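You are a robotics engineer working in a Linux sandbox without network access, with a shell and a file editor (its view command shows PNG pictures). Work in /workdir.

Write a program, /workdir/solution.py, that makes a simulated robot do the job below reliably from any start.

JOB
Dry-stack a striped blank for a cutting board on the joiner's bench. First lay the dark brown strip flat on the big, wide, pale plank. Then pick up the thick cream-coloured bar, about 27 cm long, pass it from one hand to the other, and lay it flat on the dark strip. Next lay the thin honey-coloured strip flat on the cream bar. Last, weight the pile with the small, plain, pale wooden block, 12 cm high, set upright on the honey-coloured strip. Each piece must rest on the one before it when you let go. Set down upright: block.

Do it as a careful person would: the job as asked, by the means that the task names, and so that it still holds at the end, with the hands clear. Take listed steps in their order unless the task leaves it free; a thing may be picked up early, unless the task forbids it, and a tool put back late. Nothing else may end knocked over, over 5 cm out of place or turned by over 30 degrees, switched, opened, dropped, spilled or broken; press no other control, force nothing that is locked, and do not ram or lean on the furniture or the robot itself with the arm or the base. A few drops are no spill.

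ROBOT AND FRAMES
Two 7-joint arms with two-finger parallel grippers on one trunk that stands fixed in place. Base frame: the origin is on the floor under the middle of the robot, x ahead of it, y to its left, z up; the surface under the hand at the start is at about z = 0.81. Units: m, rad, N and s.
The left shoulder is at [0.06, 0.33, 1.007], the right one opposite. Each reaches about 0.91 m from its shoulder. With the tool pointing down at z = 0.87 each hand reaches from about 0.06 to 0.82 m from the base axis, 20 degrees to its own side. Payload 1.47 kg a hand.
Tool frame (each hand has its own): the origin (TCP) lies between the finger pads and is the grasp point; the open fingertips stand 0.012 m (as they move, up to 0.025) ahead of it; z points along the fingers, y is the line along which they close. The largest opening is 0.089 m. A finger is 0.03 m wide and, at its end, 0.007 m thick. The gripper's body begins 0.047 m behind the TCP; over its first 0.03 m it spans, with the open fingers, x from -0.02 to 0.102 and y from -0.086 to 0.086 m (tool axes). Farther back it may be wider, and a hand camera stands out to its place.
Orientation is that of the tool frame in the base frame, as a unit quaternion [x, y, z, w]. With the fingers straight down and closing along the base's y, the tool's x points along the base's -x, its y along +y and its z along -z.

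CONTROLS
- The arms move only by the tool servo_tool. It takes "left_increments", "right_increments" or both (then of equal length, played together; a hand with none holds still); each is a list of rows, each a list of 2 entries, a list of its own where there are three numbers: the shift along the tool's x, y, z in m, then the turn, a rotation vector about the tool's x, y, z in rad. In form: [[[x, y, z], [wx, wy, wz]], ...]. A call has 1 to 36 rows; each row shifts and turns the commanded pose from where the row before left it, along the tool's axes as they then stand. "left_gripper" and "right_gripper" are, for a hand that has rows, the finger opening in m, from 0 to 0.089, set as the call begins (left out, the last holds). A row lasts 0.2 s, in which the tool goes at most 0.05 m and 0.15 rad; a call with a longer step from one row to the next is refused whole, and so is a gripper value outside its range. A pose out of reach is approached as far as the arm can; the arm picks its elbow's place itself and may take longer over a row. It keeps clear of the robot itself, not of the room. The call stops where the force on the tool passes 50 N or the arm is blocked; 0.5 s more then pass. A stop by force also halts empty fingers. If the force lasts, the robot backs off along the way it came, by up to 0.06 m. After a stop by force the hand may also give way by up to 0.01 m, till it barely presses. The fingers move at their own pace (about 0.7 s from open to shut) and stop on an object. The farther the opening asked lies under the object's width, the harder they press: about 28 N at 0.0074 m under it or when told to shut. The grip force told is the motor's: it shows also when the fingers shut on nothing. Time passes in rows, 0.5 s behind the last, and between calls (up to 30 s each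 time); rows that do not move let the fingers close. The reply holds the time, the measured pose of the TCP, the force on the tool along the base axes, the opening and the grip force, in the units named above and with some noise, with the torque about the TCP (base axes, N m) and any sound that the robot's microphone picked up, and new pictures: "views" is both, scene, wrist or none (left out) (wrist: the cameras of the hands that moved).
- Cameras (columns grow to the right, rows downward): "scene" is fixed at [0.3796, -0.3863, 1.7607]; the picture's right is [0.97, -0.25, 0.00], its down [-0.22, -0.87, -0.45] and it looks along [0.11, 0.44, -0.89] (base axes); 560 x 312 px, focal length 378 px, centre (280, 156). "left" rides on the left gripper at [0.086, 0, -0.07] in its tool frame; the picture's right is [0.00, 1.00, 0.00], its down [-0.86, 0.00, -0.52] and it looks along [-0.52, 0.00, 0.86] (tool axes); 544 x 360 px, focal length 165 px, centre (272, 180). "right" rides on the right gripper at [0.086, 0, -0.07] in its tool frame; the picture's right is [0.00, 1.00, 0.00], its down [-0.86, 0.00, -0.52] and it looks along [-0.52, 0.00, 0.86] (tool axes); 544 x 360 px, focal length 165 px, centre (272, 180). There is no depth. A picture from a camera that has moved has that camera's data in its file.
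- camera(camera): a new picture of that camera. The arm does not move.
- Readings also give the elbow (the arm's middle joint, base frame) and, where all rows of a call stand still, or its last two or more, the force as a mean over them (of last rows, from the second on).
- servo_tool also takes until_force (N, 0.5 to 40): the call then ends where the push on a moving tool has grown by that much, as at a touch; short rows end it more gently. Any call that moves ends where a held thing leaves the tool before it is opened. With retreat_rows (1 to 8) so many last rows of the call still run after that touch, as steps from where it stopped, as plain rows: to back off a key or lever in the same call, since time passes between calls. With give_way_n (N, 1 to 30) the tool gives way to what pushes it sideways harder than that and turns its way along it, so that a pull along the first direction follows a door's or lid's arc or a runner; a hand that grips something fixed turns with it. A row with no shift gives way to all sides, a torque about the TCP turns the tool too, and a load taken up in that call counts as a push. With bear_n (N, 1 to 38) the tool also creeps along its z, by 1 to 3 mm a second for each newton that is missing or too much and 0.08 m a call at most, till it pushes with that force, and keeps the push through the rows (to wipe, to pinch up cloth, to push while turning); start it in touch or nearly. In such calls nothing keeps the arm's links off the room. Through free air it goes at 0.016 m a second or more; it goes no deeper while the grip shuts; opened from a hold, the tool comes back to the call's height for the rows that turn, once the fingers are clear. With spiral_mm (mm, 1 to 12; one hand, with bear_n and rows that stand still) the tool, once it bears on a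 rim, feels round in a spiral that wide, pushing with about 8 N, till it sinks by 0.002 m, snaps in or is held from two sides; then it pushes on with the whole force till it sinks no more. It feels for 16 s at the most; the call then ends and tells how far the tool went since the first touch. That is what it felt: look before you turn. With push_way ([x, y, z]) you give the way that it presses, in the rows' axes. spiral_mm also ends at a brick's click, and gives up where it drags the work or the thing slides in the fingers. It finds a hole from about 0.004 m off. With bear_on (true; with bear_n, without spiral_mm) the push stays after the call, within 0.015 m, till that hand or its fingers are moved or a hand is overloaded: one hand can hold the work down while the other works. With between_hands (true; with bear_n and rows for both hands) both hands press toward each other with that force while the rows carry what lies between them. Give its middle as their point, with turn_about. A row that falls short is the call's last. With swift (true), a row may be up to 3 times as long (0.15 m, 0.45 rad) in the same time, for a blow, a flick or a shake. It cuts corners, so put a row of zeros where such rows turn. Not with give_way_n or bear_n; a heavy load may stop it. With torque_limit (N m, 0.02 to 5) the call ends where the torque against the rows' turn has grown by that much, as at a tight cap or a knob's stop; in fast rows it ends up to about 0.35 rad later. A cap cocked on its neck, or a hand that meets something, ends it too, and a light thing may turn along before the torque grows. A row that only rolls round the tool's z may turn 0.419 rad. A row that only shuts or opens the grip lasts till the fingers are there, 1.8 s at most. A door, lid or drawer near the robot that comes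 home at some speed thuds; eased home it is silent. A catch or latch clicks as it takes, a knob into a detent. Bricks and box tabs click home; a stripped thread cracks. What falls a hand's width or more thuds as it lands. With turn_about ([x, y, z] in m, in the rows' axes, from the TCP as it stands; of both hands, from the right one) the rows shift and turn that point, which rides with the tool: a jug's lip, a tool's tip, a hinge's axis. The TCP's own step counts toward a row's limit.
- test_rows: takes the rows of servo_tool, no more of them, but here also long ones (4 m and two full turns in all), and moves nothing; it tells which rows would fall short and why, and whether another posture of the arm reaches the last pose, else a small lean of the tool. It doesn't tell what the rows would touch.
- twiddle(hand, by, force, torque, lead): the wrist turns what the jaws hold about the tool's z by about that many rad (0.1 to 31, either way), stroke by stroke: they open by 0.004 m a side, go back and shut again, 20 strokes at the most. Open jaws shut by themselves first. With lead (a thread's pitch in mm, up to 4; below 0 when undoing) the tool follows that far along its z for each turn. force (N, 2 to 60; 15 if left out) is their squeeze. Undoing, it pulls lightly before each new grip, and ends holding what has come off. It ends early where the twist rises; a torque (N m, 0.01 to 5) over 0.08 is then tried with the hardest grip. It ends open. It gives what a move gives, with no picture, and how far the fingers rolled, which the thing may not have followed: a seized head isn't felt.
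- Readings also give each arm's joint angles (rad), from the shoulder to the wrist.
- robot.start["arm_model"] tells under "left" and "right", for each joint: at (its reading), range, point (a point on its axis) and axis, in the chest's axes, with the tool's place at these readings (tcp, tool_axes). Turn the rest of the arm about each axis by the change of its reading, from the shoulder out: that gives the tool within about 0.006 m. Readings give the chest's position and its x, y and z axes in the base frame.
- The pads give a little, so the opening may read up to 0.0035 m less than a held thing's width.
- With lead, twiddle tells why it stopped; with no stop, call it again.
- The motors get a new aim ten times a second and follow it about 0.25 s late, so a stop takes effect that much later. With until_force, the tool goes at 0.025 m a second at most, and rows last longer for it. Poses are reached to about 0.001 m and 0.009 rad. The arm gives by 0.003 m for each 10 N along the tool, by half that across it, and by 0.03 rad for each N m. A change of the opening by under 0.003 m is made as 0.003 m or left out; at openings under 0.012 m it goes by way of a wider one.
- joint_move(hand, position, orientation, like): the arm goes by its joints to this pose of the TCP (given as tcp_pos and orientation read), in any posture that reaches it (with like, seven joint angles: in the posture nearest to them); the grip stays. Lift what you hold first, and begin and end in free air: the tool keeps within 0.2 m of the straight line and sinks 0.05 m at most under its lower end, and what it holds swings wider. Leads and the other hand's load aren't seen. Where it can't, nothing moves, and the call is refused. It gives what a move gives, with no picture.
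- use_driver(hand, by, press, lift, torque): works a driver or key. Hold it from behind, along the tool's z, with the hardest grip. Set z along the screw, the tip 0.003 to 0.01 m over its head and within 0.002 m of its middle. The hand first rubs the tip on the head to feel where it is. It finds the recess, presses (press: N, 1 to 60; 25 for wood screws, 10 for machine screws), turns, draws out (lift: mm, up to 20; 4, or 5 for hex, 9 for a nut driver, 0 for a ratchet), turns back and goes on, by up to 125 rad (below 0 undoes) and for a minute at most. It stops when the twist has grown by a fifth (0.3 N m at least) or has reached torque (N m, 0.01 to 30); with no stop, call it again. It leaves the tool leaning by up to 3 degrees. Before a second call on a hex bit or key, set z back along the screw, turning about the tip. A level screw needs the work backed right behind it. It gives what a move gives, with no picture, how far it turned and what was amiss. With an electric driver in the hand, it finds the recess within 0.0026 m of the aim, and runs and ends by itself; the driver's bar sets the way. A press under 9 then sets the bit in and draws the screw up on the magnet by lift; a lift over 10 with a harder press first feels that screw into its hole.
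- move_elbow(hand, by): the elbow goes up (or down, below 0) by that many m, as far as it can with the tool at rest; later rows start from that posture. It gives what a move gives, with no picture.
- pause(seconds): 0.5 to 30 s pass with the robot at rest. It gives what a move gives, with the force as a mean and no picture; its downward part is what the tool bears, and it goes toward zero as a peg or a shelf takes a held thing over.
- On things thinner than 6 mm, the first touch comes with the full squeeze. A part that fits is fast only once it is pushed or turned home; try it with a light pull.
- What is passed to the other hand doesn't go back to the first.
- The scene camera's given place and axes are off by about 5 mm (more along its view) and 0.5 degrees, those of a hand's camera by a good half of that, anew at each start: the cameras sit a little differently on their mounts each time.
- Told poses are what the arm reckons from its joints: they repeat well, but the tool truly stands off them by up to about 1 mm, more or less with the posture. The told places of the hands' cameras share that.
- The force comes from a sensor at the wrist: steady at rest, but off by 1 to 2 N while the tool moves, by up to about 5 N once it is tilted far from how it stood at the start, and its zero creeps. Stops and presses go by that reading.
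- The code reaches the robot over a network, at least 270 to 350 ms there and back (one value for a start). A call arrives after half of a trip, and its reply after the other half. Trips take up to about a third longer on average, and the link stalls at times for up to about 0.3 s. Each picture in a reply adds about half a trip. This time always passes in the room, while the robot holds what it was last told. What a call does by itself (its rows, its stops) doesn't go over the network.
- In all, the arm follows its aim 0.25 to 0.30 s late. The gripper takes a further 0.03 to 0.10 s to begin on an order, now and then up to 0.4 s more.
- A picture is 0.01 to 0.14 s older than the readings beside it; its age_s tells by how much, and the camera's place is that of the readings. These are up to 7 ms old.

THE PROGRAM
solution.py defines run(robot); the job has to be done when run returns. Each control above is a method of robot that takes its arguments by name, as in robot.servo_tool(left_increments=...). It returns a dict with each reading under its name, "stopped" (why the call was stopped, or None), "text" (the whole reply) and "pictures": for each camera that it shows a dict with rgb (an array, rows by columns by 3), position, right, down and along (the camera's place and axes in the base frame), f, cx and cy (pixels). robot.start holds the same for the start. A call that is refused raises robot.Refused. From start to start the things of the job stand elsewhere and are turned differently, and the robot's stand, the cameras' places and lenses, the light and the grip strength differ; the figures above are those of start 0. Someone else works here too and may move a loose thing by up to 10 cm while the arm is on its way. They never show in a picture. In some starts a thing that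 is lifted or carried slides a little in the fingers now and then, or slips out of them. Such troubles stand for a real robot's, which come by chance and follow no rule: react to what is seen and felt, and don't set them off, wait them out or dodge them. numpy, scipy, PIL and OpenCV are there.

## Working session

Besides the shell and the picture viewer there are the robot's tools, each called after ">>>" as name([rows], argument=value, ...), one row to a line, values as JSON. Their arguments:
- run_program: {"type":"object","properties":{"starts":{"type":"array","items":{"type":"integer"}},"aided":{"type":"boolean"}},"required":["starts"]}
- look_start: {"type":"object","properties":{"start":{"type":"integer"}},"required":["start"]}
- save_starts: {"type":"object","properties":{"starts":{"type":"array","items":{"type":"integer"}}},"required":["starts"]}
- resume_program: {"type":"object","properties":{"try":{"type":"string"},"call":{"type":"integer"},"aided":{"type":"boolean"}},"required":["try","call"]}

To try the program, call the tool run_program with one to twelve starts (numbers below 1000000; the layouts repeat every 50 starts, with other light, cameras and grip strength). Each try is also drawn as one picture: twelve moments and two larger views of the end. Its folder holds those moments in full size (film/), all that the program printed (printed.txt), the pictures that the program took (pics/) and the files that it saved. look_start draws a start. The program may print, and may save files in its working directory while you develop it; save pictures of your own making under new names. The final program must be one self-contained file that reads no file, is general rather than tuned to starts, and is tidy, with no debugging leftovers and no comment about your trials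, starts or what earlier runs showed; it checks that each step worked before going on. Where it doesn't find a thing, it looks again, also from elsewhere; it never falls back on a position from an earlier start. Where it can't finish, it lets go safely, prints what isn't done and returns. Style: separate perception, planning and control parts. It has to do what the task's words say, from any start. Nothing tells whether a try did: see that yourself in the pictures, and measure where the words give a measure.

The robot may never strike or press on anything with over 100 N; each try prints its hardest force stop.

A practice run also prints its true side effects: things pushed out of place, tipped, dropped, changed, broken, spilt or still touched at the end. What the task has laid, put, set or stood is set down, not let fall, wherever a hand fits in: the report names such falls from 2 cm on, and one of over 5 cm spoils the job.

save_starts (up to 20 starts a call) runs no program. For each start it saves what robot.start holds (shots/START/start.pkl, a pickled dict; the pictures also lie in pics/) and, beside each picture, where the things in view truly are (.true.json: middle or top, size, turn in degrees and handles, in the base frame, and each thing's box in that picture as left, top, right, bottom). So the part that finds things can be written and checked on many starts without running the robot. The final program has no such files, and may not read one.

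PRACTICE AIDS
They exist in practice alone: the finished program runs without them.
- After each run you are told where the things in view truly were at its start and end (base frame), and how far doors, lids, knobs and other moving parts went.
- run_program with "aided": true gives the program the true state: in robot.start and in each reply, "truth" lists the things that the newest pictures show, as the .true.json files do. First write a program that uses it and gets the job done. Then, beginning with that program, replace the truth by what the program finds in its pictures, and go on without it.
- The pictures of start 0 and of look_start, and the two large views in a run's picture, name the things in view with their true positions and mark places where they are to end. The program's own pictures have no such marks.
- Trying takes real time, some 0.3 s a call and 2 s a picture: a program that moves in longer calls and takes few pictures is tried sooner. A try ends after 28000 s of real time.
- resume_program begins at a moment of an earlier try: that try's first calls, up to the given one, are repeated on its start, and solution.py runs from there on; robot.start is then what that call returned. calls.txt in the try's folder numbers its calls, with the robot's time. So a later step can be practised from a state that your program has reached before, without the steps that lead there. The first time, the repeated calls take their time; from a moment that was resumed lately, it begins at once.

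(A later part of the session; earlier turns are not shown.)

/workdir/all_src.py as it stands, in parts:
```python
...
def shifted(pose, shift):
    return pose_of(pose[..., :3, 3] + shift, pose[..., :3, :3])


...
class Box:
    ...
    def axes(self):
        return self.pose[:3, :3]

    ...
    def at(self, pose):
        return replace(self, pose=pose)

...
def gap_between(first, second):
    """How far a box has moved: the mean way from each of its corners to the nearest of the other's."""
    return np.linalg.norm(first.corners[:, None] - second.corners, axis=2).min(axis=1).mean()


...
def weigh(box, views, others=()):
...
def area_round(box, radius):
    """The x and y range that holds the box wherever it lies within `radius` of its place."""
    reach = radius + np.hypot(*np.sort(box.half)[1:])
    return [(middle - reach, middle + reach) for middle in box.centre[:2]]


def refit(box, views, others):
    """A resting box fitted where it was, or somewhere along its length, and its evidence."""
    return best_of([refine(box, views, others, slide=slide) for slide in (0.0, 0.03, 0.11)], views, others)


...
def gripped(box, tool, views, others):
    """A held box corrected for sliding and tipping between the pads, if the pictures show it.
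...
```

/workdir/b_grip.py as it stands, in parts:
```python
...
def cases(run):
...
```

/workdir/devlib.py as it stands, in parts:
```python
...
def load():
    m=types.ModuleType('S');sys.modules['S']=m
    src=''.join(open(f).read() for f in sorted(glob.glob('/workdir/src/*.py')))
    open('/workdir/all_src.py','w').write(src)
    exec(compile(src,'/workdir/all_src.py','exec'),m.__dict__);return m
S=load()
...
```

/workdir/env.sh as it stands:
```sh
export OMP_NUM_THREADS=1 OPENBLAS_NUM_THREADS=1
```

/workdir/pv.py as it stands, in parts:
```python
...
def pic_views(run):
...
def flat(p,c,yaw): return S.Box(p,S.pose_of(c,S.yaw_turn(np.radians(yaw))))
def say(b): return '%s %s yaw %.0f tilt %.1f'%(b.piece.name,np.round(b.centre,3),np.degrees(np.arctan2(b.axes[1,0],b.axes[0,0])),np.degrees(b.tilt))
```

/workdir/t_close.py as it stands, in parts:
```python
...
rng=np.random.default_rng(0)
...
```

View /workdir/v/a.png

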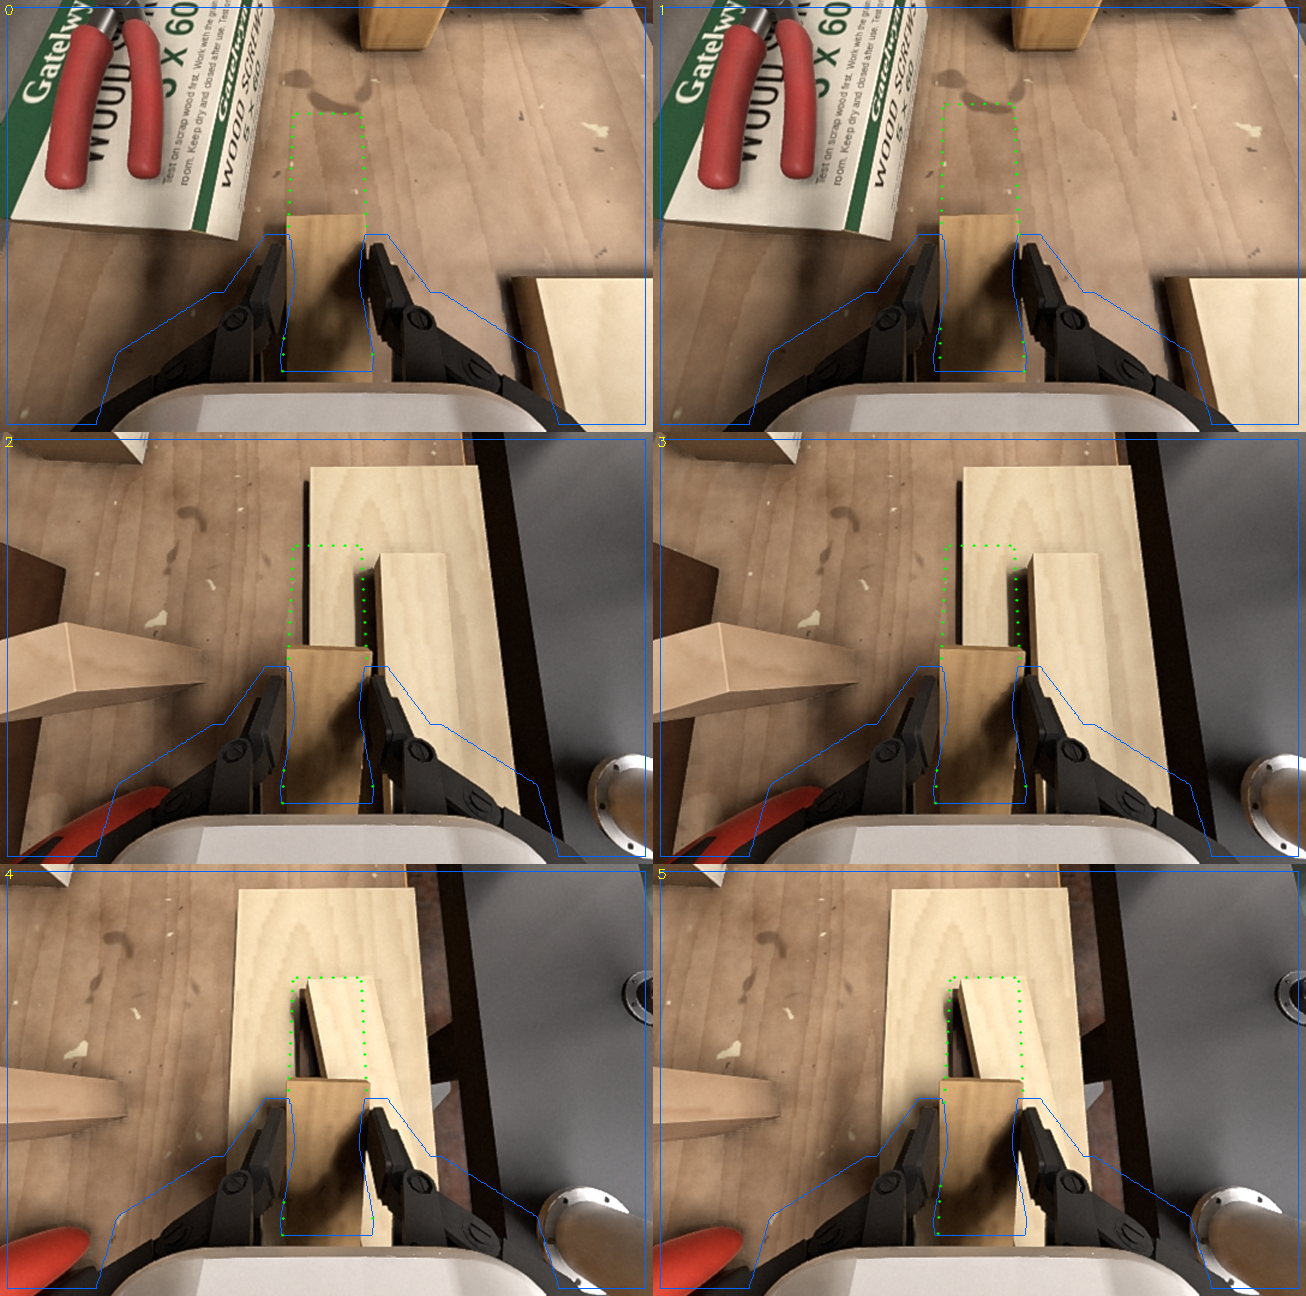

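```bash
cd /workdir && cat > x_len2.py <<'EOF'
import pickle,numpy as np,re,glob
o=pickle.load(open('/workdir/v/len0.pkl','rb'))+pickle.load(open('/workdir/v/len1.pkl','rb'))
sh=np.arange(-0.11,0.1101,0.005)
for name in ('dark strip','cream bar','honey strip'):
    A=[x for x in o if x['piece']==name and x['first']]
    E=np.array([x['ev'][:,0] for x in A]);z=np.argmin(abs(sh))
    t=E[:,z-1:z+2].max(1)
    print(name,'true',np.round(np.sort(t),2)[:10],'median %.2f'%np.median(t))
    far=np.abs(sh)>=.04
    print('   rival/true',np.round(np.sort(E[:,far].max(1)/t)[::-1],2)[:10])
    for d in (.05,.075,.1):
        W=np.concatenate([E[:,np.argmin(abs(sh-s*d))-1:][:,:3].max(1) for s in (1,-1)]);tt=np.tile(t,2)
        print('   wrong',d,np.round(np.percentile(W,[10,50,90]),2),'below .3: %.2f'%(W<.3).mean(),'beaten 1.2: %.2f'%(tt>1.2*W).mean(),'1.4: %.2f'%(tt>1.4*W).mean())
# logged evidence and tilt after the lift and at the pile
import collections
D=collections.defaultdict(list)
for f in sorted(glob.glob('/workdir/runs/0[12][89012]_*/dev.txt')):
    if f[14:17] not in ('018','019','020','021'): continue
    piece=None;k=0
    for l in open(f):
        m=re.match(r'\d+ ## Laying the (.*)\.',l) or re.match(r'\d+ plan_pick (.*) (?:left|right)',l)
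        if m and (m[1]!=piece or '##' in l): piece=m[1];k=0
        m=re.match(r'(\d+) check_grip \w+ err\((\S+) (\S+) (\S+) .*tilt (\S+)/(\S+) e(\S+)',l)
        if m: D[piece,k==0].append((float(m[7]),float(m[5]),m[6],f[14:26],m[1],round(float(np.linalg.norm([float(m[i]) for i in (2,3,4)])))));k+=1
for key,v in sorted(D.items()):
    print(key,len(v),'lowest',[(a[0],a[5]) for a in sorted(v)[:12]]);print('     most tilted',[(a[1],a[2]) for a in sorted(v,key=lambda a:-a[1])[:10]])
EOF
python3 x_len2.py
```

```text
dark strip true [0.37 0.41 0.46 0.52 0.53 0.54 0.56 0.56 0.56 0.57] median 0.58
   rival/true [1.31 1.16 1.02 1.   1.   1.   1.   0.96 0.93 0.78]
   wrong 0.05 [0.33 0.43 0.52] below .3: 0.08 beaten 1.2: 0.79 1.4: 0.46
   wrong 0.075 [0.28 0.37 0.47] below .3: 0.17 beaten 1.2: 0.88 1.4: 0.67
   wrong 0.1 [0.26 0.36 0.47] below .3: 0.19 beaten 1.2: 0.88 1.4: 0.71
cream bar true [0.27 0.27 0.32 0.32 0.35 0.36 0.37 0.37 0.38 0.38] median 0.42
   rival/true [1.49 1.32 1.25 1.22 1.19 1.18 1.17 1.16 1.14 1.14]
   wrong 0.05 [0.19 0.3  0.42] below .3: 0.50 beaten 1.2: 0.64 1.4: 0.52
   wrong 0.075 [0.21 0.32 0.42] below .3: 0.46 beaten 1.2: 0.59 1.4: 0.54
   wrong 0.1 [0.2  0.34 0.44] below .3: 0.38 beaten 1.2: 0.59 1.4: 0.50
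honey strip true [0.35 0.38 0.39 0.41 0.44 0.45 0.45 0.47 0.48 0.5 ] median 0.53
   rival/true [1.05 1.04 1.   0.97 0.93 0.92 0.9  0.89 0.89 0.89]
   wrong 0.05 [0.28 0.37 0.49] below .3: 0.18 beaten 1.2: 0.83 1.4: 0.53
   wrong 0.075 [0.25 0.32 0.49] below .3: 0.37 beaten 1.2: 0.93 1.4: 0.65
   wrong 0.1 [0.21 0.33 0.45] below .3: 0.38 beaten 1.2: 0.93 1.4: 0.75
('block', False) 100 lowest [(0.3, 53), (0.36, 51), (0.38, 2), (0.38, 2), (0.39, 1), (0.4, 0), (0.4, 1), (0.41, 0), (0.42, 2), (0.42, 2), (0.42, 3), (0.42, 8)]
     most tilted [(26.6, '27'), (4.3, '6'), (4.2, '1'), (4.0, '2'), (4.0, '0'), (2.8, '4'), (2.7, '2'), (2.6, '5'), (2.4, '3'), (2.0, '2')]
('block', True) 50 lowest [(0.25, 1), (0.28, 1), (0.33, 9), (0.4, 3), (0.4, 3), (0.4, 1), (0.49, 3), (0.51, 2), (0.52, 1), (0.52, 2), (0.54, 2), (0.54, 1)]
     most tilted [(3.3, '0'), (2.3, '0'), (1.9, '0'), (1.3, '2'), (1.3, '0'), (1.1, '0'), (0.9, '0'), (0.7, '0'), (0.7, '0'), (0.5, '0')]
('cream bar', False) 249 lowest [(0.06, 14), (0.08, 9), (0.15, 54), (0.17, 9), (0.24, 54), (0.28, 53), (0.28, 9), (0.3, 3), (0.3, 3), (0.32, 3), (0.33, 1), (0.34, 54)]
     most tilted [(6.9, '7'), (6.9, '7'), (6.9, '7'), (6.3, '6'), (5.8, '6'), (5.7, '6'), (4.6, '5'), (4.5, '1'), (4.3, '5'), (4.3, '5')]
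('cream bar', True) 54 lowest [(0.16, 2), (0.22, 54), (0.36, 1), (0.37, 2), (0.37, 1), (0.37, 7), (0.39, 1), (0.4, 1), (0.4, 1), (0.4, 1), (0.4, 1), (0.41, 1)]
     most tilted [(2.9, '0'), (0.7, '0'), (0.7, '0'), (0.7, '0'), (0.6, '0'), (0.6, '0'), (0.5, '0'), (0.5, '0'), (0.5, '0'), (0.5, '0')]
('dark strip', False) 97 lowest [(0.33, 71), (0.35, 2), (0.37, 22), (0.39, 70), (0.41, 24), (0.44, 80), (0.45, 6), (0.47, 2), (0.48, 79), (0.49, 1), (0.5, 6), (0.51, 1)]
     most tilted [(5.2, '6'), (3.5, '4'), (3.2, '4'), (3.2, '0'), (2.9, '3'), (1.7, '2'), (1.2, '1'), (1.1, '0'), (1.0, '1'), (1.0, '1')]
('dark strip', True) 51 lowest [(0.38, 69), (0.43, 81), (0.47, 2), (0.47, 25), (0.49, 2), (0.51, 21), (0.53, 1), (0.53, 2), (0.55, 1), (0.55, 1), (0.55, 2), (0.56, 0)]
     most tilted [(4.0, '0'), (0.9, '0'), (0.9, '0'), (0.7, '0'), (0.7, '0'), (0.5, '0'), (0.5, '0'), (0.5, '0'), (0.5, '0'), (0.5, '0')]
('honey strip', False) 102 lowest [(0.36, 86), (0.4, 5), (0.43, 5), (0.44, 2), (0.47, 1), (0.48, 83), (0.48, 3), (0.49, 3), (0.52, 1), (0.52, 2), (0.53, 1), (0.54, 1)]
     most tilted [(8.1, '9'), (5.2, '5'), (4.3, '3'), (3.9, '4'), (3.8, '0'), (2.6, '1'), (2.4, '0'), (2.4, '0'), (2.4, '4'), (2.2, '4')]
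('honey strip', True) 57 lowest [(0.43, 3), (0.43, 84), (0.45, 1), (0.45, 1), (0.5, 2), (0.5, 3), (0.51, 2), (0.53, 1), (0.54, 2), (0.55, 1), (0.55, 4), (0.55, 3)]
     most tilted [(1.8, '0'), (1.3, '0'), (1.2, '0'), (1.1, '0'), (1.0, '0'), (1.0, '0'), (1.0, '0'), (0.9, '0'), (0.9, '0'), (0.9, '0')]
```

```bash
cd /workdir && . ./env.sh && cat > b_lift.py <<'EOF'
from b_grip import *
def pushed_along(box,vs,oth):
    moved,rival=S.refit(box,vs,oth);return rival.score/S.weigh(box,vs,oth).score if S.gap_between(moved,box)>0.02 else 0.0
out=[]
for run in sys.argv[2:]:
    L=pickle.load(open(f'runs/{run}/log.pkl','rb'))
    for n,h,box,t,vs,oth,th,txt in cases(run):
        if th is None or box.piece is S.BLOCK or L[n-2][1].get(h+'_gripper',1)>.046 or len(vs)>1: continue
        off=(np.array(th['centre'])-box.centre)@box.axes[:,0];true=box.at(S.shifted(box.pose,off*box.axes[:,0]))
        r=[]
        for d in (rng.normal()*.002,.07,-.07):
            b=S.gripped(true.at(S.shifted(true.pose,d*true.axes[:,0])),t,vs,oth);r+=[pushed_along(b,vs,oth),np.degrees(b.tilt)]
        out.append((run,n,box.piece.name,*r))
    pickle.dump(out,open(f'v/lift{sys.argv[1]}.pkl','wb'))
EOF
R=$(ls runs | grep -E '^0(20|21)_'); python3 b_lift.py 0 $R > v/lift.txt 2>&1 &
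cat > x_47b.py <<'EOF'
from pv import *
import time
view,idx,B=pic_views('022_start47')
vs=[view(i) for i in idx if 146<=i<=173];print(len(vs))
plank,block=B[S.PLANK],B[S.BLOCK];wal=flat(S.WALNUT,(.398,.177,.837),-90);bar=flat(S.BAR,(.397,.176,.855),90);oak=flat(S.OAK,(.398,.179,.873),-90)
def go(tag,f,*a):
    t=time.time();b,e=f(*a);print(tag,say(b),'%.2f (e%.2f t%.2f s%.2f) %.1fs'%(e.score,e.edges,e.tint,e.seen,time.time()-t));return b
o1=go('oak reloc',S.relocate,oak,vs,[plank,block,wal,bar])
o2=go('oak again',S.find_again,oak,vs,[plank,block,wal,bar])
o3=go('oak fallen, no pile',S.find_fallen,S.OAK,vs,[plank,block],S.area_round(oak,.2))
for o in (o1,o3):
    go('bar reloc',S.relocate,bar,vs,[plank,block,wal,o])
    b2=go('bar again',S.find_again,bar,vs,[plank,block,wal,o])
    go('bar fallen',S.find_fallen,S.BAR,vs,[plank,block,wal,o],S.area_round(bar,.2))
    go('wal reloc',S.relocate,wal,vs,[plank,block,b2,o])
    go('oak again 2',S.find_again,o,vs,[plank,block,wal,b2])
EOF
python3 x_47b.py; python3 - <<'EOF'
from pv import *
view,idx,B=pic_views('022_start47');v=view(128,.0504)
pile=[B[S.PLANK],B[S.BLOCK]];b=S.gripped(flat(S.OAK,(.640,-.091,.843),-90),v.tool,[v],pile);m,r=S.refit(b,[v],pile);print(say(m),r.score,S.weigh(b,[v],pile).score)
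EOF
```

```text
12
oak reloc honey strip [0.397 0.24  0.873] yaw -91 tilt 0.0 0.28 (e0.30 t0.63 s1.00) 2.7s
oak again honey strip [0.397 0.24  0.873] yaw -91 tilt 0.0 0.28 (e0.30 t0.63 s1.00) 45.6s
oak fallen, no pile honey strip [0.398 0.251 0.851] yaw 91 tilt 2.4 0.53 (e0.55 t0.67 s1.00) 13.0s
bar reloc cream bar [0.34  0.173 0.855] yaw 91 tilt 0.0 0.39 (e0.39 t0.90 s1.00) 2.9s
bar again cream bar [0.342 0.175 0.848] yaw 91 tilt 11.4 0.55 (e0.55 t0.89 s1.00) 27.9s
bar fallen cream bar [0.342 0.175 0.848] yaw 91 tilt 11.4 0.55 (e0.55 t0.89 s1.00) 24.0s
wal reloc dark strip [0.397 0.178 0.837] yaw -89 tilt 0.0 0.42 (e0.47 t0.58 s0.70) 1.0s
oak again 2 honey strip [0.398 0.251 0.851] yaw 91 tilt 0.0 0.53 (e0.55 t0.66 s1.00) 22.1s
bar reloc cream bar [0.34  0.173 0.855] yaw 91 tilt 0.0 0.42 (e0.42 t0.90 s1.00) 2.7s
bar again cream bar [0.342 0.175 0.848] yaw 91 tilt 11.4 0.56 (e0.56 t0.89 s1.00) 22.6s
bar fallen cream bar [0.342 0.175 0.848] yaw 91 tilt 11.4 0.56 (e0.56 t0.89 s1.00) 21.8s
wal reloc dark strip [0.397 0.178 0.837] yaw -90 tilt 0.0 0.48 (e0.48 t0.77 s0.53) 1.2s
oak again 2 honey strip [0.398 0.251 0.851] yaw 91 tilt 2.4 0.53 (e0.54 t0.67 s1.00) 1.1s
honey strip [ 0.638 -0.016  0.831] yaw -88 tilt 5.4 0.19648678139512568 0.12612751215129464
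```

```bash
cd /workdir && . ./env.sh && sleep 200; cat v/lift.txt; jobs; pgrep -f b_lift; python3 - <<'EOF'
import pickle,numpy as np
from scipy.spatial.transform import Rotation
o=pickle.load(open('/workdir/v/lift0.pkl','rb'))
for name in ('dark strip','cream bar','honey strip'):
    a=np.array([x[3:] for x in o if x[2]==name])
    print(name,len(a),'true ratios',np.round(np.sort(a[:,0])[::-1][:6],2),'wrong >1.2: %.2f >1.4: %.2f'%((a[:,[2,4]]>1.2).mean(),(a[:,[2,4]]>1.4).mean()))
X=[];Y=[]
for run in ['021_start250','021_start256','020_start232','021_start251','021_start254']:
    L=pickle.load(open(f'runs/{run}/log.pkl','rb'));R=[r for n,k,r in L if n=='servo_tool']
    for h in ('left','right'):
      for a,b in zip(R,R[1:]):
        if np.abs(np.subtract(a[h+'_tcp_pos'],b[h+'_tcp_pos'])).max()<.001 and a[h+'_opening']>.088 and b[h+'_opening']>.088:
            z=Rotation.from_quat(a[h+'_orientation']).as_matrix()[:,2]
            X.append(-np.cross(z,np.subtract(a[h+'_contact_force'],b[h+'_contact_force'])));Y.append(np.subtract(a[h+'_ft_torque'],b[h+'_ft_torque']))
X=np.ravel(X);Y=np.ravel(Y);k=X@Y/(X@X);print(len(X),k,(Y-k*X).std()/2**.5)
EOF
```

```text
dark strip 26 true ratios [0. 0. 0. 0. 0. 0.] wrong >1.2: 0.60 >1.4: 0.38
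cream bar 28 true ratios [0.61 0.   0.   0.   0.   0.  ] wrong >1.2: 0.59 >1.4: 0.34
honey strip 30 true ratios [0. 0. 0. 0. 0. 0.] wrong >1.2: 0.53 >1.4: 0.40
1587 0.13912881477075315 0.005919831851842802
```

```bash
cd /workdir && wc -l src/*.py && cat build.sh && cat src/50_job.py
```

```text
   54 src/00_head.py
  255 src/10_geometry.py
  394 src/20_perception.py
  218 src/25_scene.py
  389 src/30_planning.py
  105 src/40_control.py
  388 src/50_job.py
 1803 total
#!/bin/sh
cd /workdir; cat src/*.py > solution.py
[ "$1" = final ] || cat dev_tail.py >> solution.py
[ "$1" = fault ] && cat dev_fault.py >> solution.py
python3 -c "import ast;ast.parse(open('solution.py').read())" && wc -l solution.py
# ======================================================================================
# The job. Each step starts and ends with both hands parked and is checked in fresh pictures.
# ======================================================================================

MAX_SETBACKS = 15
MAX_FUMBLES = 3             # after so many grasps tried, a piece is brought elsewhere first
SQUEEZE = 0.015             # the fingers are asked to shut this far under a piece's width
LAST_LOOK = 0.055           # the hand looks once more from this far before its grasp
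LOST_WEIGHT = 0.8           # the hand bears so many newtons less when something else takes up its piece
TALLEST_CLUTTER = 0.14      # assumed everywhere until the bench has been surveyed

# Poses of the left hand as position, then heading, lean and spin; the right hand's are their mirror images.
SURVEY = [((0.40, 0.27, 1.10), (0, 0, 15)), ((0.47, 0.26, 1.09), (0, 0, 15)), ((0.45, 0.19, 1.07), (0, 0, 15)),
          ((0.50, 0.20, 1.04), (-15, 45, 180)), ((0.55, 0.19, 1.01), (-15, 45, 180)),
          ((0.54, 0.12, 1.01), (-15, 45, 180))]
SURVEY_SHIFTS = np.array([(0.0, 0.0, 0.0), (-0.03, 0.10, 0.0), (-0.03, -0.10, 0.0)])    # on to the next after a miss
LOOKOUTS = [((-0.03, 0.27, 0.24), (0, 0, 0)), ((0.05, 0.22, 0.22), (0, 0, 0))]          # from the pile's foot
PARK = {"left": ((0.36, 0.56, 1.10), (0, 0, 60)), "right": ((0.36, 0.38, 1.10), (0, 0, 50))}


def station(hand, position, angles):
    side = SIDE[hand]
    return pose_of(np.multiply(position, (1, side, 1)), tool_rotation(*np.multiply(angles, (side, 1, side))))


def flush_with(box, support):
    return abs(box.bottom - support.top) < 0.004


def rests_on(box, support):
    """Whether a piece stands as it should, well within the top of its support."""
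    off = np.abs((box.centre - support.centre) @ support.axes)[:2]
    overhang = np.abs((box.corners - support.centre) @ support.axes[:, 1]).max() - support.half[1]
    leeway = (0.2, 0.05) if support.piece is PLANK else (0.05, 0.012)
    return box.tilt < 0.05 and flush_with(box, support) and (off < leeway).all() and overhang < 0.03


class Job:
    def __init__(self, robot):
        self.body = Body(robot)
        self.cameras = {hand: Camera() for hand in HANDS}
        self.front = NEAREST_BENCH_FRONT
        self.clutter = Clutter(BENCH_Z + TALLEST_CLUTTER)
        self.boxes = {}                 # where each piece that is not in a hand is believed to be
        self.held = {}                  # for a hand that holds a piece, that piece and the grasp
        self.laid = [PLANK]
        self.tried = []                 # tool poses of the grasps tried for the piece whose turn it is
        self.misses = 0                 # how often a survey has failed to show a piece for sure
        self.receiver = None            # the hand to which the bar has been passed

    # ---- looking

    def look(self, *hands):
        return [View(self.cameras[hand], self.body.picture(hand), self.body.pose(hand), self.body.opening(hand),
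                     self.body.spheres(OTHER[hand])) for hand in hands]

    def in_hand(self, hand):
        piece, grasp = self.held[hand]
        return Box(piece, self.body.pose(hand) @ inverse(grasp.pose))

    def others(self, piece):
        boxes = [*self.boxes.values(), *(self.in_hand(hand) for hand in self.held)]
        return [box for box in boxes if box.piece is not piece]

    def tour(self, hand, stations, shift):
        """Take a picture from each station that the empty hand gets to with ease, and park."""
        views = []
        for position, angles in stations:
            plan = plan_travel(self.rehearsal(hand), self.room(hand), [station(hand, position + shift, angles)])
            if plan.cost < 8.0:
                self.body.follow(hand, plan.path, FREE_PACE, **{f"{hand}_gripper": WIDE_OPEN})
                views += self.look(hand)
        self.park(hand)
        return views

    def take_stock(self):
        """Survey the bench, and learn anew where everything is and how much of the pile stands."""
        def require(piece, evidence):
            self.misses += not evidence.sure
            wary = not self.boxes and self.misses <= len(SURVEY_SHIFTS)     # a first find has nothing else to back it
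            if not (evidence.sure if wary else evidence.convincing):
                raise Trouble(f"the {piece.name} was not found")

        shift = SURVEY_SHIFTS[self.misses % len(SURVEY_SHIFTS)]
        views = [view for hand in HANDS for view in self.tour(hand, SURVEY, shift)]
        if not self.boxes:
            found = find_pieces(views, list(self.cameras.values()))
            for piece, evidence in zip(PILE, weigh_all(found, views)):
                require(piece, evidence)
            self.front, self.clutter = bench_front(views, found), Clutter.seen_in(views, found)
            self.boxes = {box.piece: box for box in found}
            return
        self.follow_plank(views)
        for piece, below in zip(PILE[::-1], PILE[-2::-1]):
            require(piece, self.sight(piece, views, find_again))
            if piece in self.laid and not rests_on(self.boxes[piece], self.boxes[below]):
                self.laid.pop()
            if below in self.laid and flush_with(self.boxes[piece], self.boxes[below]):
                break                   # the rest is hidden under this piece

    def sight(self, piece, views, find=relocate):
        """Update a resting piece if the pictures show it, and give their evidence."""
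        box, evidence = find(self.boxes[piece], views, self.others(piece))
        if evidence.convincing:
            self.boxes[piece] = box
        return evidence

    def follow_plank(self, views):
        """Update the plank; if it has been pushed, the pile has gone with it."""
        before = self.boxes[PLANK]
        if self.sight(PLANK, views).convincing and gap_between(before, self.boxes[PLANK]) > 0.015:
            push = self.boxes[PLANK].pose @ inverse(before.pose)
            self.boxes.update({piece: Box(piece, push @ self.boxes[piece].pose) for piece in self.laid[1:]})

    def check_pile(self, hand, views, place):
        """Make sure of the top of the pile; where the carrying hand's view is poor, the other hand comes to look."""
        top, helper = self.laid[-1], OTHER[hand]
        box, evidence = nudge(self.boxes[top], views, self.others(top))
        if evidence.sure and gap_between(box, self.boxes[top]) < 0.005:
            return
        views = views + self.tour(helper, LOOKOUTS, np.array([place[0], SIDE[helper] * place[1], BENCH_Z]))
        self.follow_plank(views)
        evidence = self.sight(top, views)
        if evidence.seen > 0.3 and not evidence.convincing:
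            raise Trouble("the pile is not as it was")

    def check_grip(self, hand, views):
        """Make sure that the hand still has its piece, and learn how that lies in the fingers."""
        piece, grasp = self.held[hand]
        if not self.body.holds(hand, grasp.width):
            raise Trouble(f"the {piece.name} left the {hand} hand")
        tool = self.body.pose(hand)
        box = gripped(self.in_hand(hand), tool, views, self.others(piece))
        self.held[hand] = piece, replace(grasp, pose=inverse(box.pose) @ tool)

    # ---- planning

    def rehearsal(self, hand):
        return Rehearsal(self.body.arms[hand], [self.body.joints(hand)], [self.body.pose(hand)], [0.0])

    def room(self, hand, other_arm=True):
        columns = [sphere for arm in self.body.arms.values() for sphere in arm.column]
        boxes = [*self.boxes.values(), *(self.in_hand(holder) for holder in self.held if holder != hand)]
        return Room(self.front, self.clutter, boxes, [*columns, *(self.body.spheres(OTHER[hand]) if other_arm else [])])

    def spots(self, box):
        support = self.boxes[self.laid[-1]]
        shift = 0.0
        if support.piece is PLANK:
            shift = -np.sign(support.axes[1, 0]) * np.clip(support.centre[1] - 0.18, 0.0, 0.12)
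        return spots_on(support, box, shift)

    def choose_grasp(self, box, hands, spots, offer, to_beat):
        """The hand that takes a resting piece best, and its plan; no hand if none does it for less than `to_beat`."""
        chosen, best = None, Plan(to_beat)
        for hand in sorted(hands, key=lambda name: -SIDE[name] * box.centre[1]):
            room = self.room(hand)
            plan = plan_pick(self.rehearsal(hand), hand, room, room.without(box.piece), box, spots, self.tried, offer,
                             to_beat=best.cost)
            if plan.grasp:
                chosen, best = hand, plan
        return chosen, best

    # ---- moving

    def park(self, hand):
        """Draw the hand out to its side, turned as is easiest, and there bring the arm into its home posture."""
        home, axes = station(hand, *PARK[hand]), self.body.pose(hand)[:3, :3]
        hanging = turn(swing_between(axes[:, 2], -UP)) @ axes
        goals = [home, pose_of(home[:3, 3], hanging), pose_of(home[:3, 3], axes)]
        plan = plan_travel(self.rehearsal(hand), self.room(hand), goals)
        if plan.cost >= HOPELESS:
            raise Trouble(f"the {hand} hand has no clear way out")
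        self.body.follow(hand, plan.path, FREE_PACE, **{f"{hand}_gripper": WIDE_OPEN})
        self.body.unwind(hand, home)

    def close_in(self, hand, grasp, box, track):
        """Come down the fingers' way onto a grasp, with a last look on the way, and shut the fingers."""
        stand_off = self.body.pose(hand)
        self.body.set_fingers(hand, grasp.opening)
        try:
            self.body.go(hand, backed(box.pose @ grasp.pose, LAST_LOOK), CLOSE_PACE)
            box = track(self.look(hand))
            self.body.go(hand, backed(box.pose @ grasp.pose, LAST_LOOK - 0.005), CLOSE_PACE)
            if self.body.feel_towards(hand, box.pose @ grasp.pose, 0.004):
                raise Trouble(f"the {hand} hand touched something on its way to the {box.piece.name}")
            self.body.set_fingers(hand, grasp.width - SQUEEZE)
            if not self.body.holds(hand, grasp.width):
                self.body.set_fingers(hand, grasp.opening)
                raise Trouble(f"the {hand} hand missed the {box.piece.name}")
        except Trouble:
            self.body.go(hand, stand_off, CLOSE_PACE)
            raise
        self.held[hand] = box.piece, replace(grasp, pose=inverse(box.pose) @ self.body.pose(hand))

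    def release(self, hand):
        _, grasp = self.held.pop(hand)
        self.body.set_fingers(hand, grasp.opening)
        with suppress(Trouble):         # the way on is planned from wherever the hand gets to
            self.body.go(hand, backed(self.body.pose(hand), grasp.stand_off), CLOSE_PACE)

    def approach(self, hand, plan, piece, **options):
        """Follow a plan's path to a resting piece, and make sure that it still lies there."""
        self.body.follow(hand, plan.path, FREE_PACE, **options)
        box, evidence = relocate(self.boxes[piece], self.look(hand), self.others(piece))
        if not evidence.convincing or gap_between(box, self.boxes[piece]) > 0.015:
            raise Trouble(f"the {piece.name} is not where it was")
        self.boxes[piece] = box

    def take(self, hand, plan, piece):
        """Carry out a planned grasp on a resting piece, and lift it."""
        def track(views):
            box, evidence = nudge(self.boxes[piece], views, self.others(piece))
            pushed, rival = refit(self.boxes[piece], views, self.others(piece))
            if not evidence.convincing or (rival.beats(evidence) and gap_between(pushed, box) > 0.02):
                raise Trouble(f"the {piece.name} has moved under the hand")
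            return box

        self.tried.append(self.boxes[piece].pose @ plan.grasp.pose)
        self.approach(hand, plan, piece)
        self.close_in(hand, plan.grasp, self.boxes[piece], track)
        del self.boxes[piece]
        self.body.go(hand, shifted(self.body.pose(hand), LIFT * UP), CLOSE_PACE / 2)
        self.check_grip(hand, self.look(hand))

    def carry(self, hand, spots, offer=False):
        """Bring the held piece beside one of the spots."""
        plan = plan_put(self.rehearsal(hand), hand, self.room(hand), *self.held[hand], spots, offer)
        if plan.cost >= HOPELESS:
            raise Trouble(f"there is no clear way to carry the {self.held[hand][0].name}")
        self.body.follow(hand, plan.path, CARRY_PACE)

    def turn_round(self, box):
        """Lay a toppled piece in the open, turned so that a hand can stand it up. Tells whether that was done."""
        if box.vertical == 2:
            return False
        spots = spots_in_the_open(box, self.room(HANDS[0]).without(box.piece))
        hand, plan = self.choose_grasp(box, HANDS, spots, False, AWKWARD)
        if hand is None:
            return False
        self.take(hand, plan, box.piece)
        self.carry(hand, spots)
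        self.let_go()
        return True

    def draw_out(self, box):
        """Press the fingertips on a low piece and draw it into the open. Tells whether that was done."""
        if box.top > BENCH_Z + 0.08 or box.bottom > self.boxes[PLANK].top + 0.004:
            return False
        shift = roomier_shift(box, self.room(HANDS[0], other_arm=False).without(box.piece))
        hand, plan = min(((hand, plan_drag(self.rehearsal(hand), self.room(hand), box, shift)) for hand in HANDS),
                         key=lambda pair: pair[1].cost)
        if plan.cost > AWKWARD:
            return False
        self.approach(hand, plan, box.piece, **{f"{hand}_gripper": DRAG_OPENING})
        if not self.body.feel_towards(hand, shifted(self.body.pose(hand), -(DRAG_HOVER + 0.008) * UP), 0.002):
            raise Trouble(f"the fingertips missed the {box.piece.name}")
        self.body.rub(hand, shift, DRAG_HOVER)
        self.boxes[box.piece] = box.at(shifted(box.pose, shift))
        self.park(hand)
        return True

    def pick(self, piece, hands, offer=False):
        """Take a piece with the hand that does it best, and give that hand. An awkward piece is moved first."""
        def choose(to_beat):
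            return self.choose_grasp(self.boxes[piece], hands, self.spots(self.boxes[piece]), offer, to_beat)

        hand, plan = choose(AWKWARD)
        if hand is None or len(self.tried) >= MAX_FUMBLES:
            if self.turn_round(self.boxes[piece]) or self.draw_out(self.boxes[piece]):
                self.tried.clear()
                self.take_stock()
                hand = None
        if hand is None:
            hand, plan = choose(HOPELESS)
        if hand is None:
            raise Trouble(f"there is no clear way to take the {piece.name}")
        self.take(hand, plan, piece)
        return hand

    def pass_over(self, giver):
        """Let the other hand take the piece in the air, then take the first hand away."""
        taker, (piece, _) = OTHER[giver], self.held[giver]

        def track(views):
            self.check_grip(giver, views + self.look(giver))
            return self.in_hand(giver)

        box = track(self.look(taker))
        for _ in range(3):
            planned = box
            plan = plan_pick(self.rehearsal(taker), taker, self.room(taker), self.room(taker, False).without(piece),
                             planned, self.spots(planned), self.tried, lift=0.0)
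            if not plan.grasp:
                raise Trouble(f"the {taker} hand has no clear way to the {piece.name}")
            self.tried.append(planned.pose @ plan.grasp.pose)
            self.body.follow(taker, plan.path, FREE_PACE)
            box = track(self.look(taker))
            if gap_between(box, planned) < 0.015:
                self.close_in(taker, plan.grasp, box, track)
                self.receiver = taker
                self.release(giver)
                self.park(giver)
                return taker
        raise Trouble(f"the {piece.name} does not keep still")

    def put(self, hand):
        """Set the held piece down on the pile, by sight and then by touch."""
        piece, _ = self.held[hand]

        def place():
            now = self.in_hand(hand)
            return max(self.spots(now), key=lambda spot: np.trace(spot.target[:3, :3].T @ now.axes)).target

        def aim(height):
            return shifted(place() @ self.held[hand][1].pose, height * UP)

        self.carry(hand, self.spots(self.in_hand(hand)))
        expected = place()[:3, 3]
        views = self.look(*HANDS)
        self.check_grip(hand, views)
        self.check_pile(hand, views, expected)
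        too_low = self.in_hand(hand).bottom < self.boxes[self.laid[-1]].top + HOVER
        if too_low or np.linalg.norm(place()[:3, 3] - expected) > 0.02:
            self.carry(hand, self.spots(self.in_hand(hand)))
        unsupported = self.body.upward_force(hand)
        self.body.go(hand, aim(HOVER), CLOSE_PACE)
        if self.body.upward_force(hand) > unsupported + LOST_WEIGHT:
            raise Trouble(f"the {piece.name} has sunk in the fingers")
        self.check_grip(hand, self.look(hand))
        self.body.go(hand, aim(HOVER), CLOSE_PACE / 2)
        if not self.body.feel_towards(hand, aim(-0.012), 0.0012):
            raise Trouble(f"the {piece.name} met no support")
        self.boxes[piece] = settled(self.in_hand(hand), self.others(piece))
        self.release(hand)

    def lay(self, piece):
        if piece is BAR and self.receiver is None:
            giver = self.pick(piece, HANDS, offer=True)
            self.carry(giver, self.spots(self.in_hand(giver)), offer=True)
            hand = self.pass_over(giver)
        else:
            hand = self.pick(piece, [self.receiver] if piece is BAR else HANDS)
        self.put(hand)
        self.laid.append(piece)
        views = self.look(hand)
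        self.park(hand)
        views += self.look(*HANDS)
        self.follow_plank(views)
        if not (self.sight(piece, views).sure and rests_on(self.boxes[piece], self.boxes[self.laid[-2]])):
            raise Trouble(f"the {piece.name} is not seen to rest as it should")
        self.tried.clear()

    def let_go(self):
        """Whatever went wrong: set down what is still held, and park."""
        for hand, (piece, grasp) in list(self.held.items()):
            still_held = self.body.holds(hand, grasp.width)
            if still_held:
                depth = self.in_hand(hand).bottom - BENCH_Z + 0.005
                self.body.feel_towards(hand, shifted(self.body.pose(hand), -depth * UP), 0.003)
            self.boxes[piece] = settled(self.in_hand(hand), self.others(piece))
            if still_held:
                self.release(hand)
            self.held.pop(hand, None)
        for hand in HANDS:
            self.park(hand)

    def run(self):
        for _ in range(MAX_SETBACKS):
            try:
                self.take_stock()
                while len(self.laid) < len(PILE):
                    piece = PILE[len(self.laid)]
                    print(f"Laying the {piece.name}.")
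                    self.lay(piece)
                print("The blank is stacked and weighted.")
                return
            except Trouble as trouble:
                print(f"Setback: {trouble}.")
            try:
                self.let_go()
            except Trouble as trouble:
                print(f"Setback while letting go: {trouble}.")
        print("Not done:", ", ".join(piece.name for piece in PILE[len(self.laid):]) or "the last check")


def run(robot):
    Job(robot).run()
```

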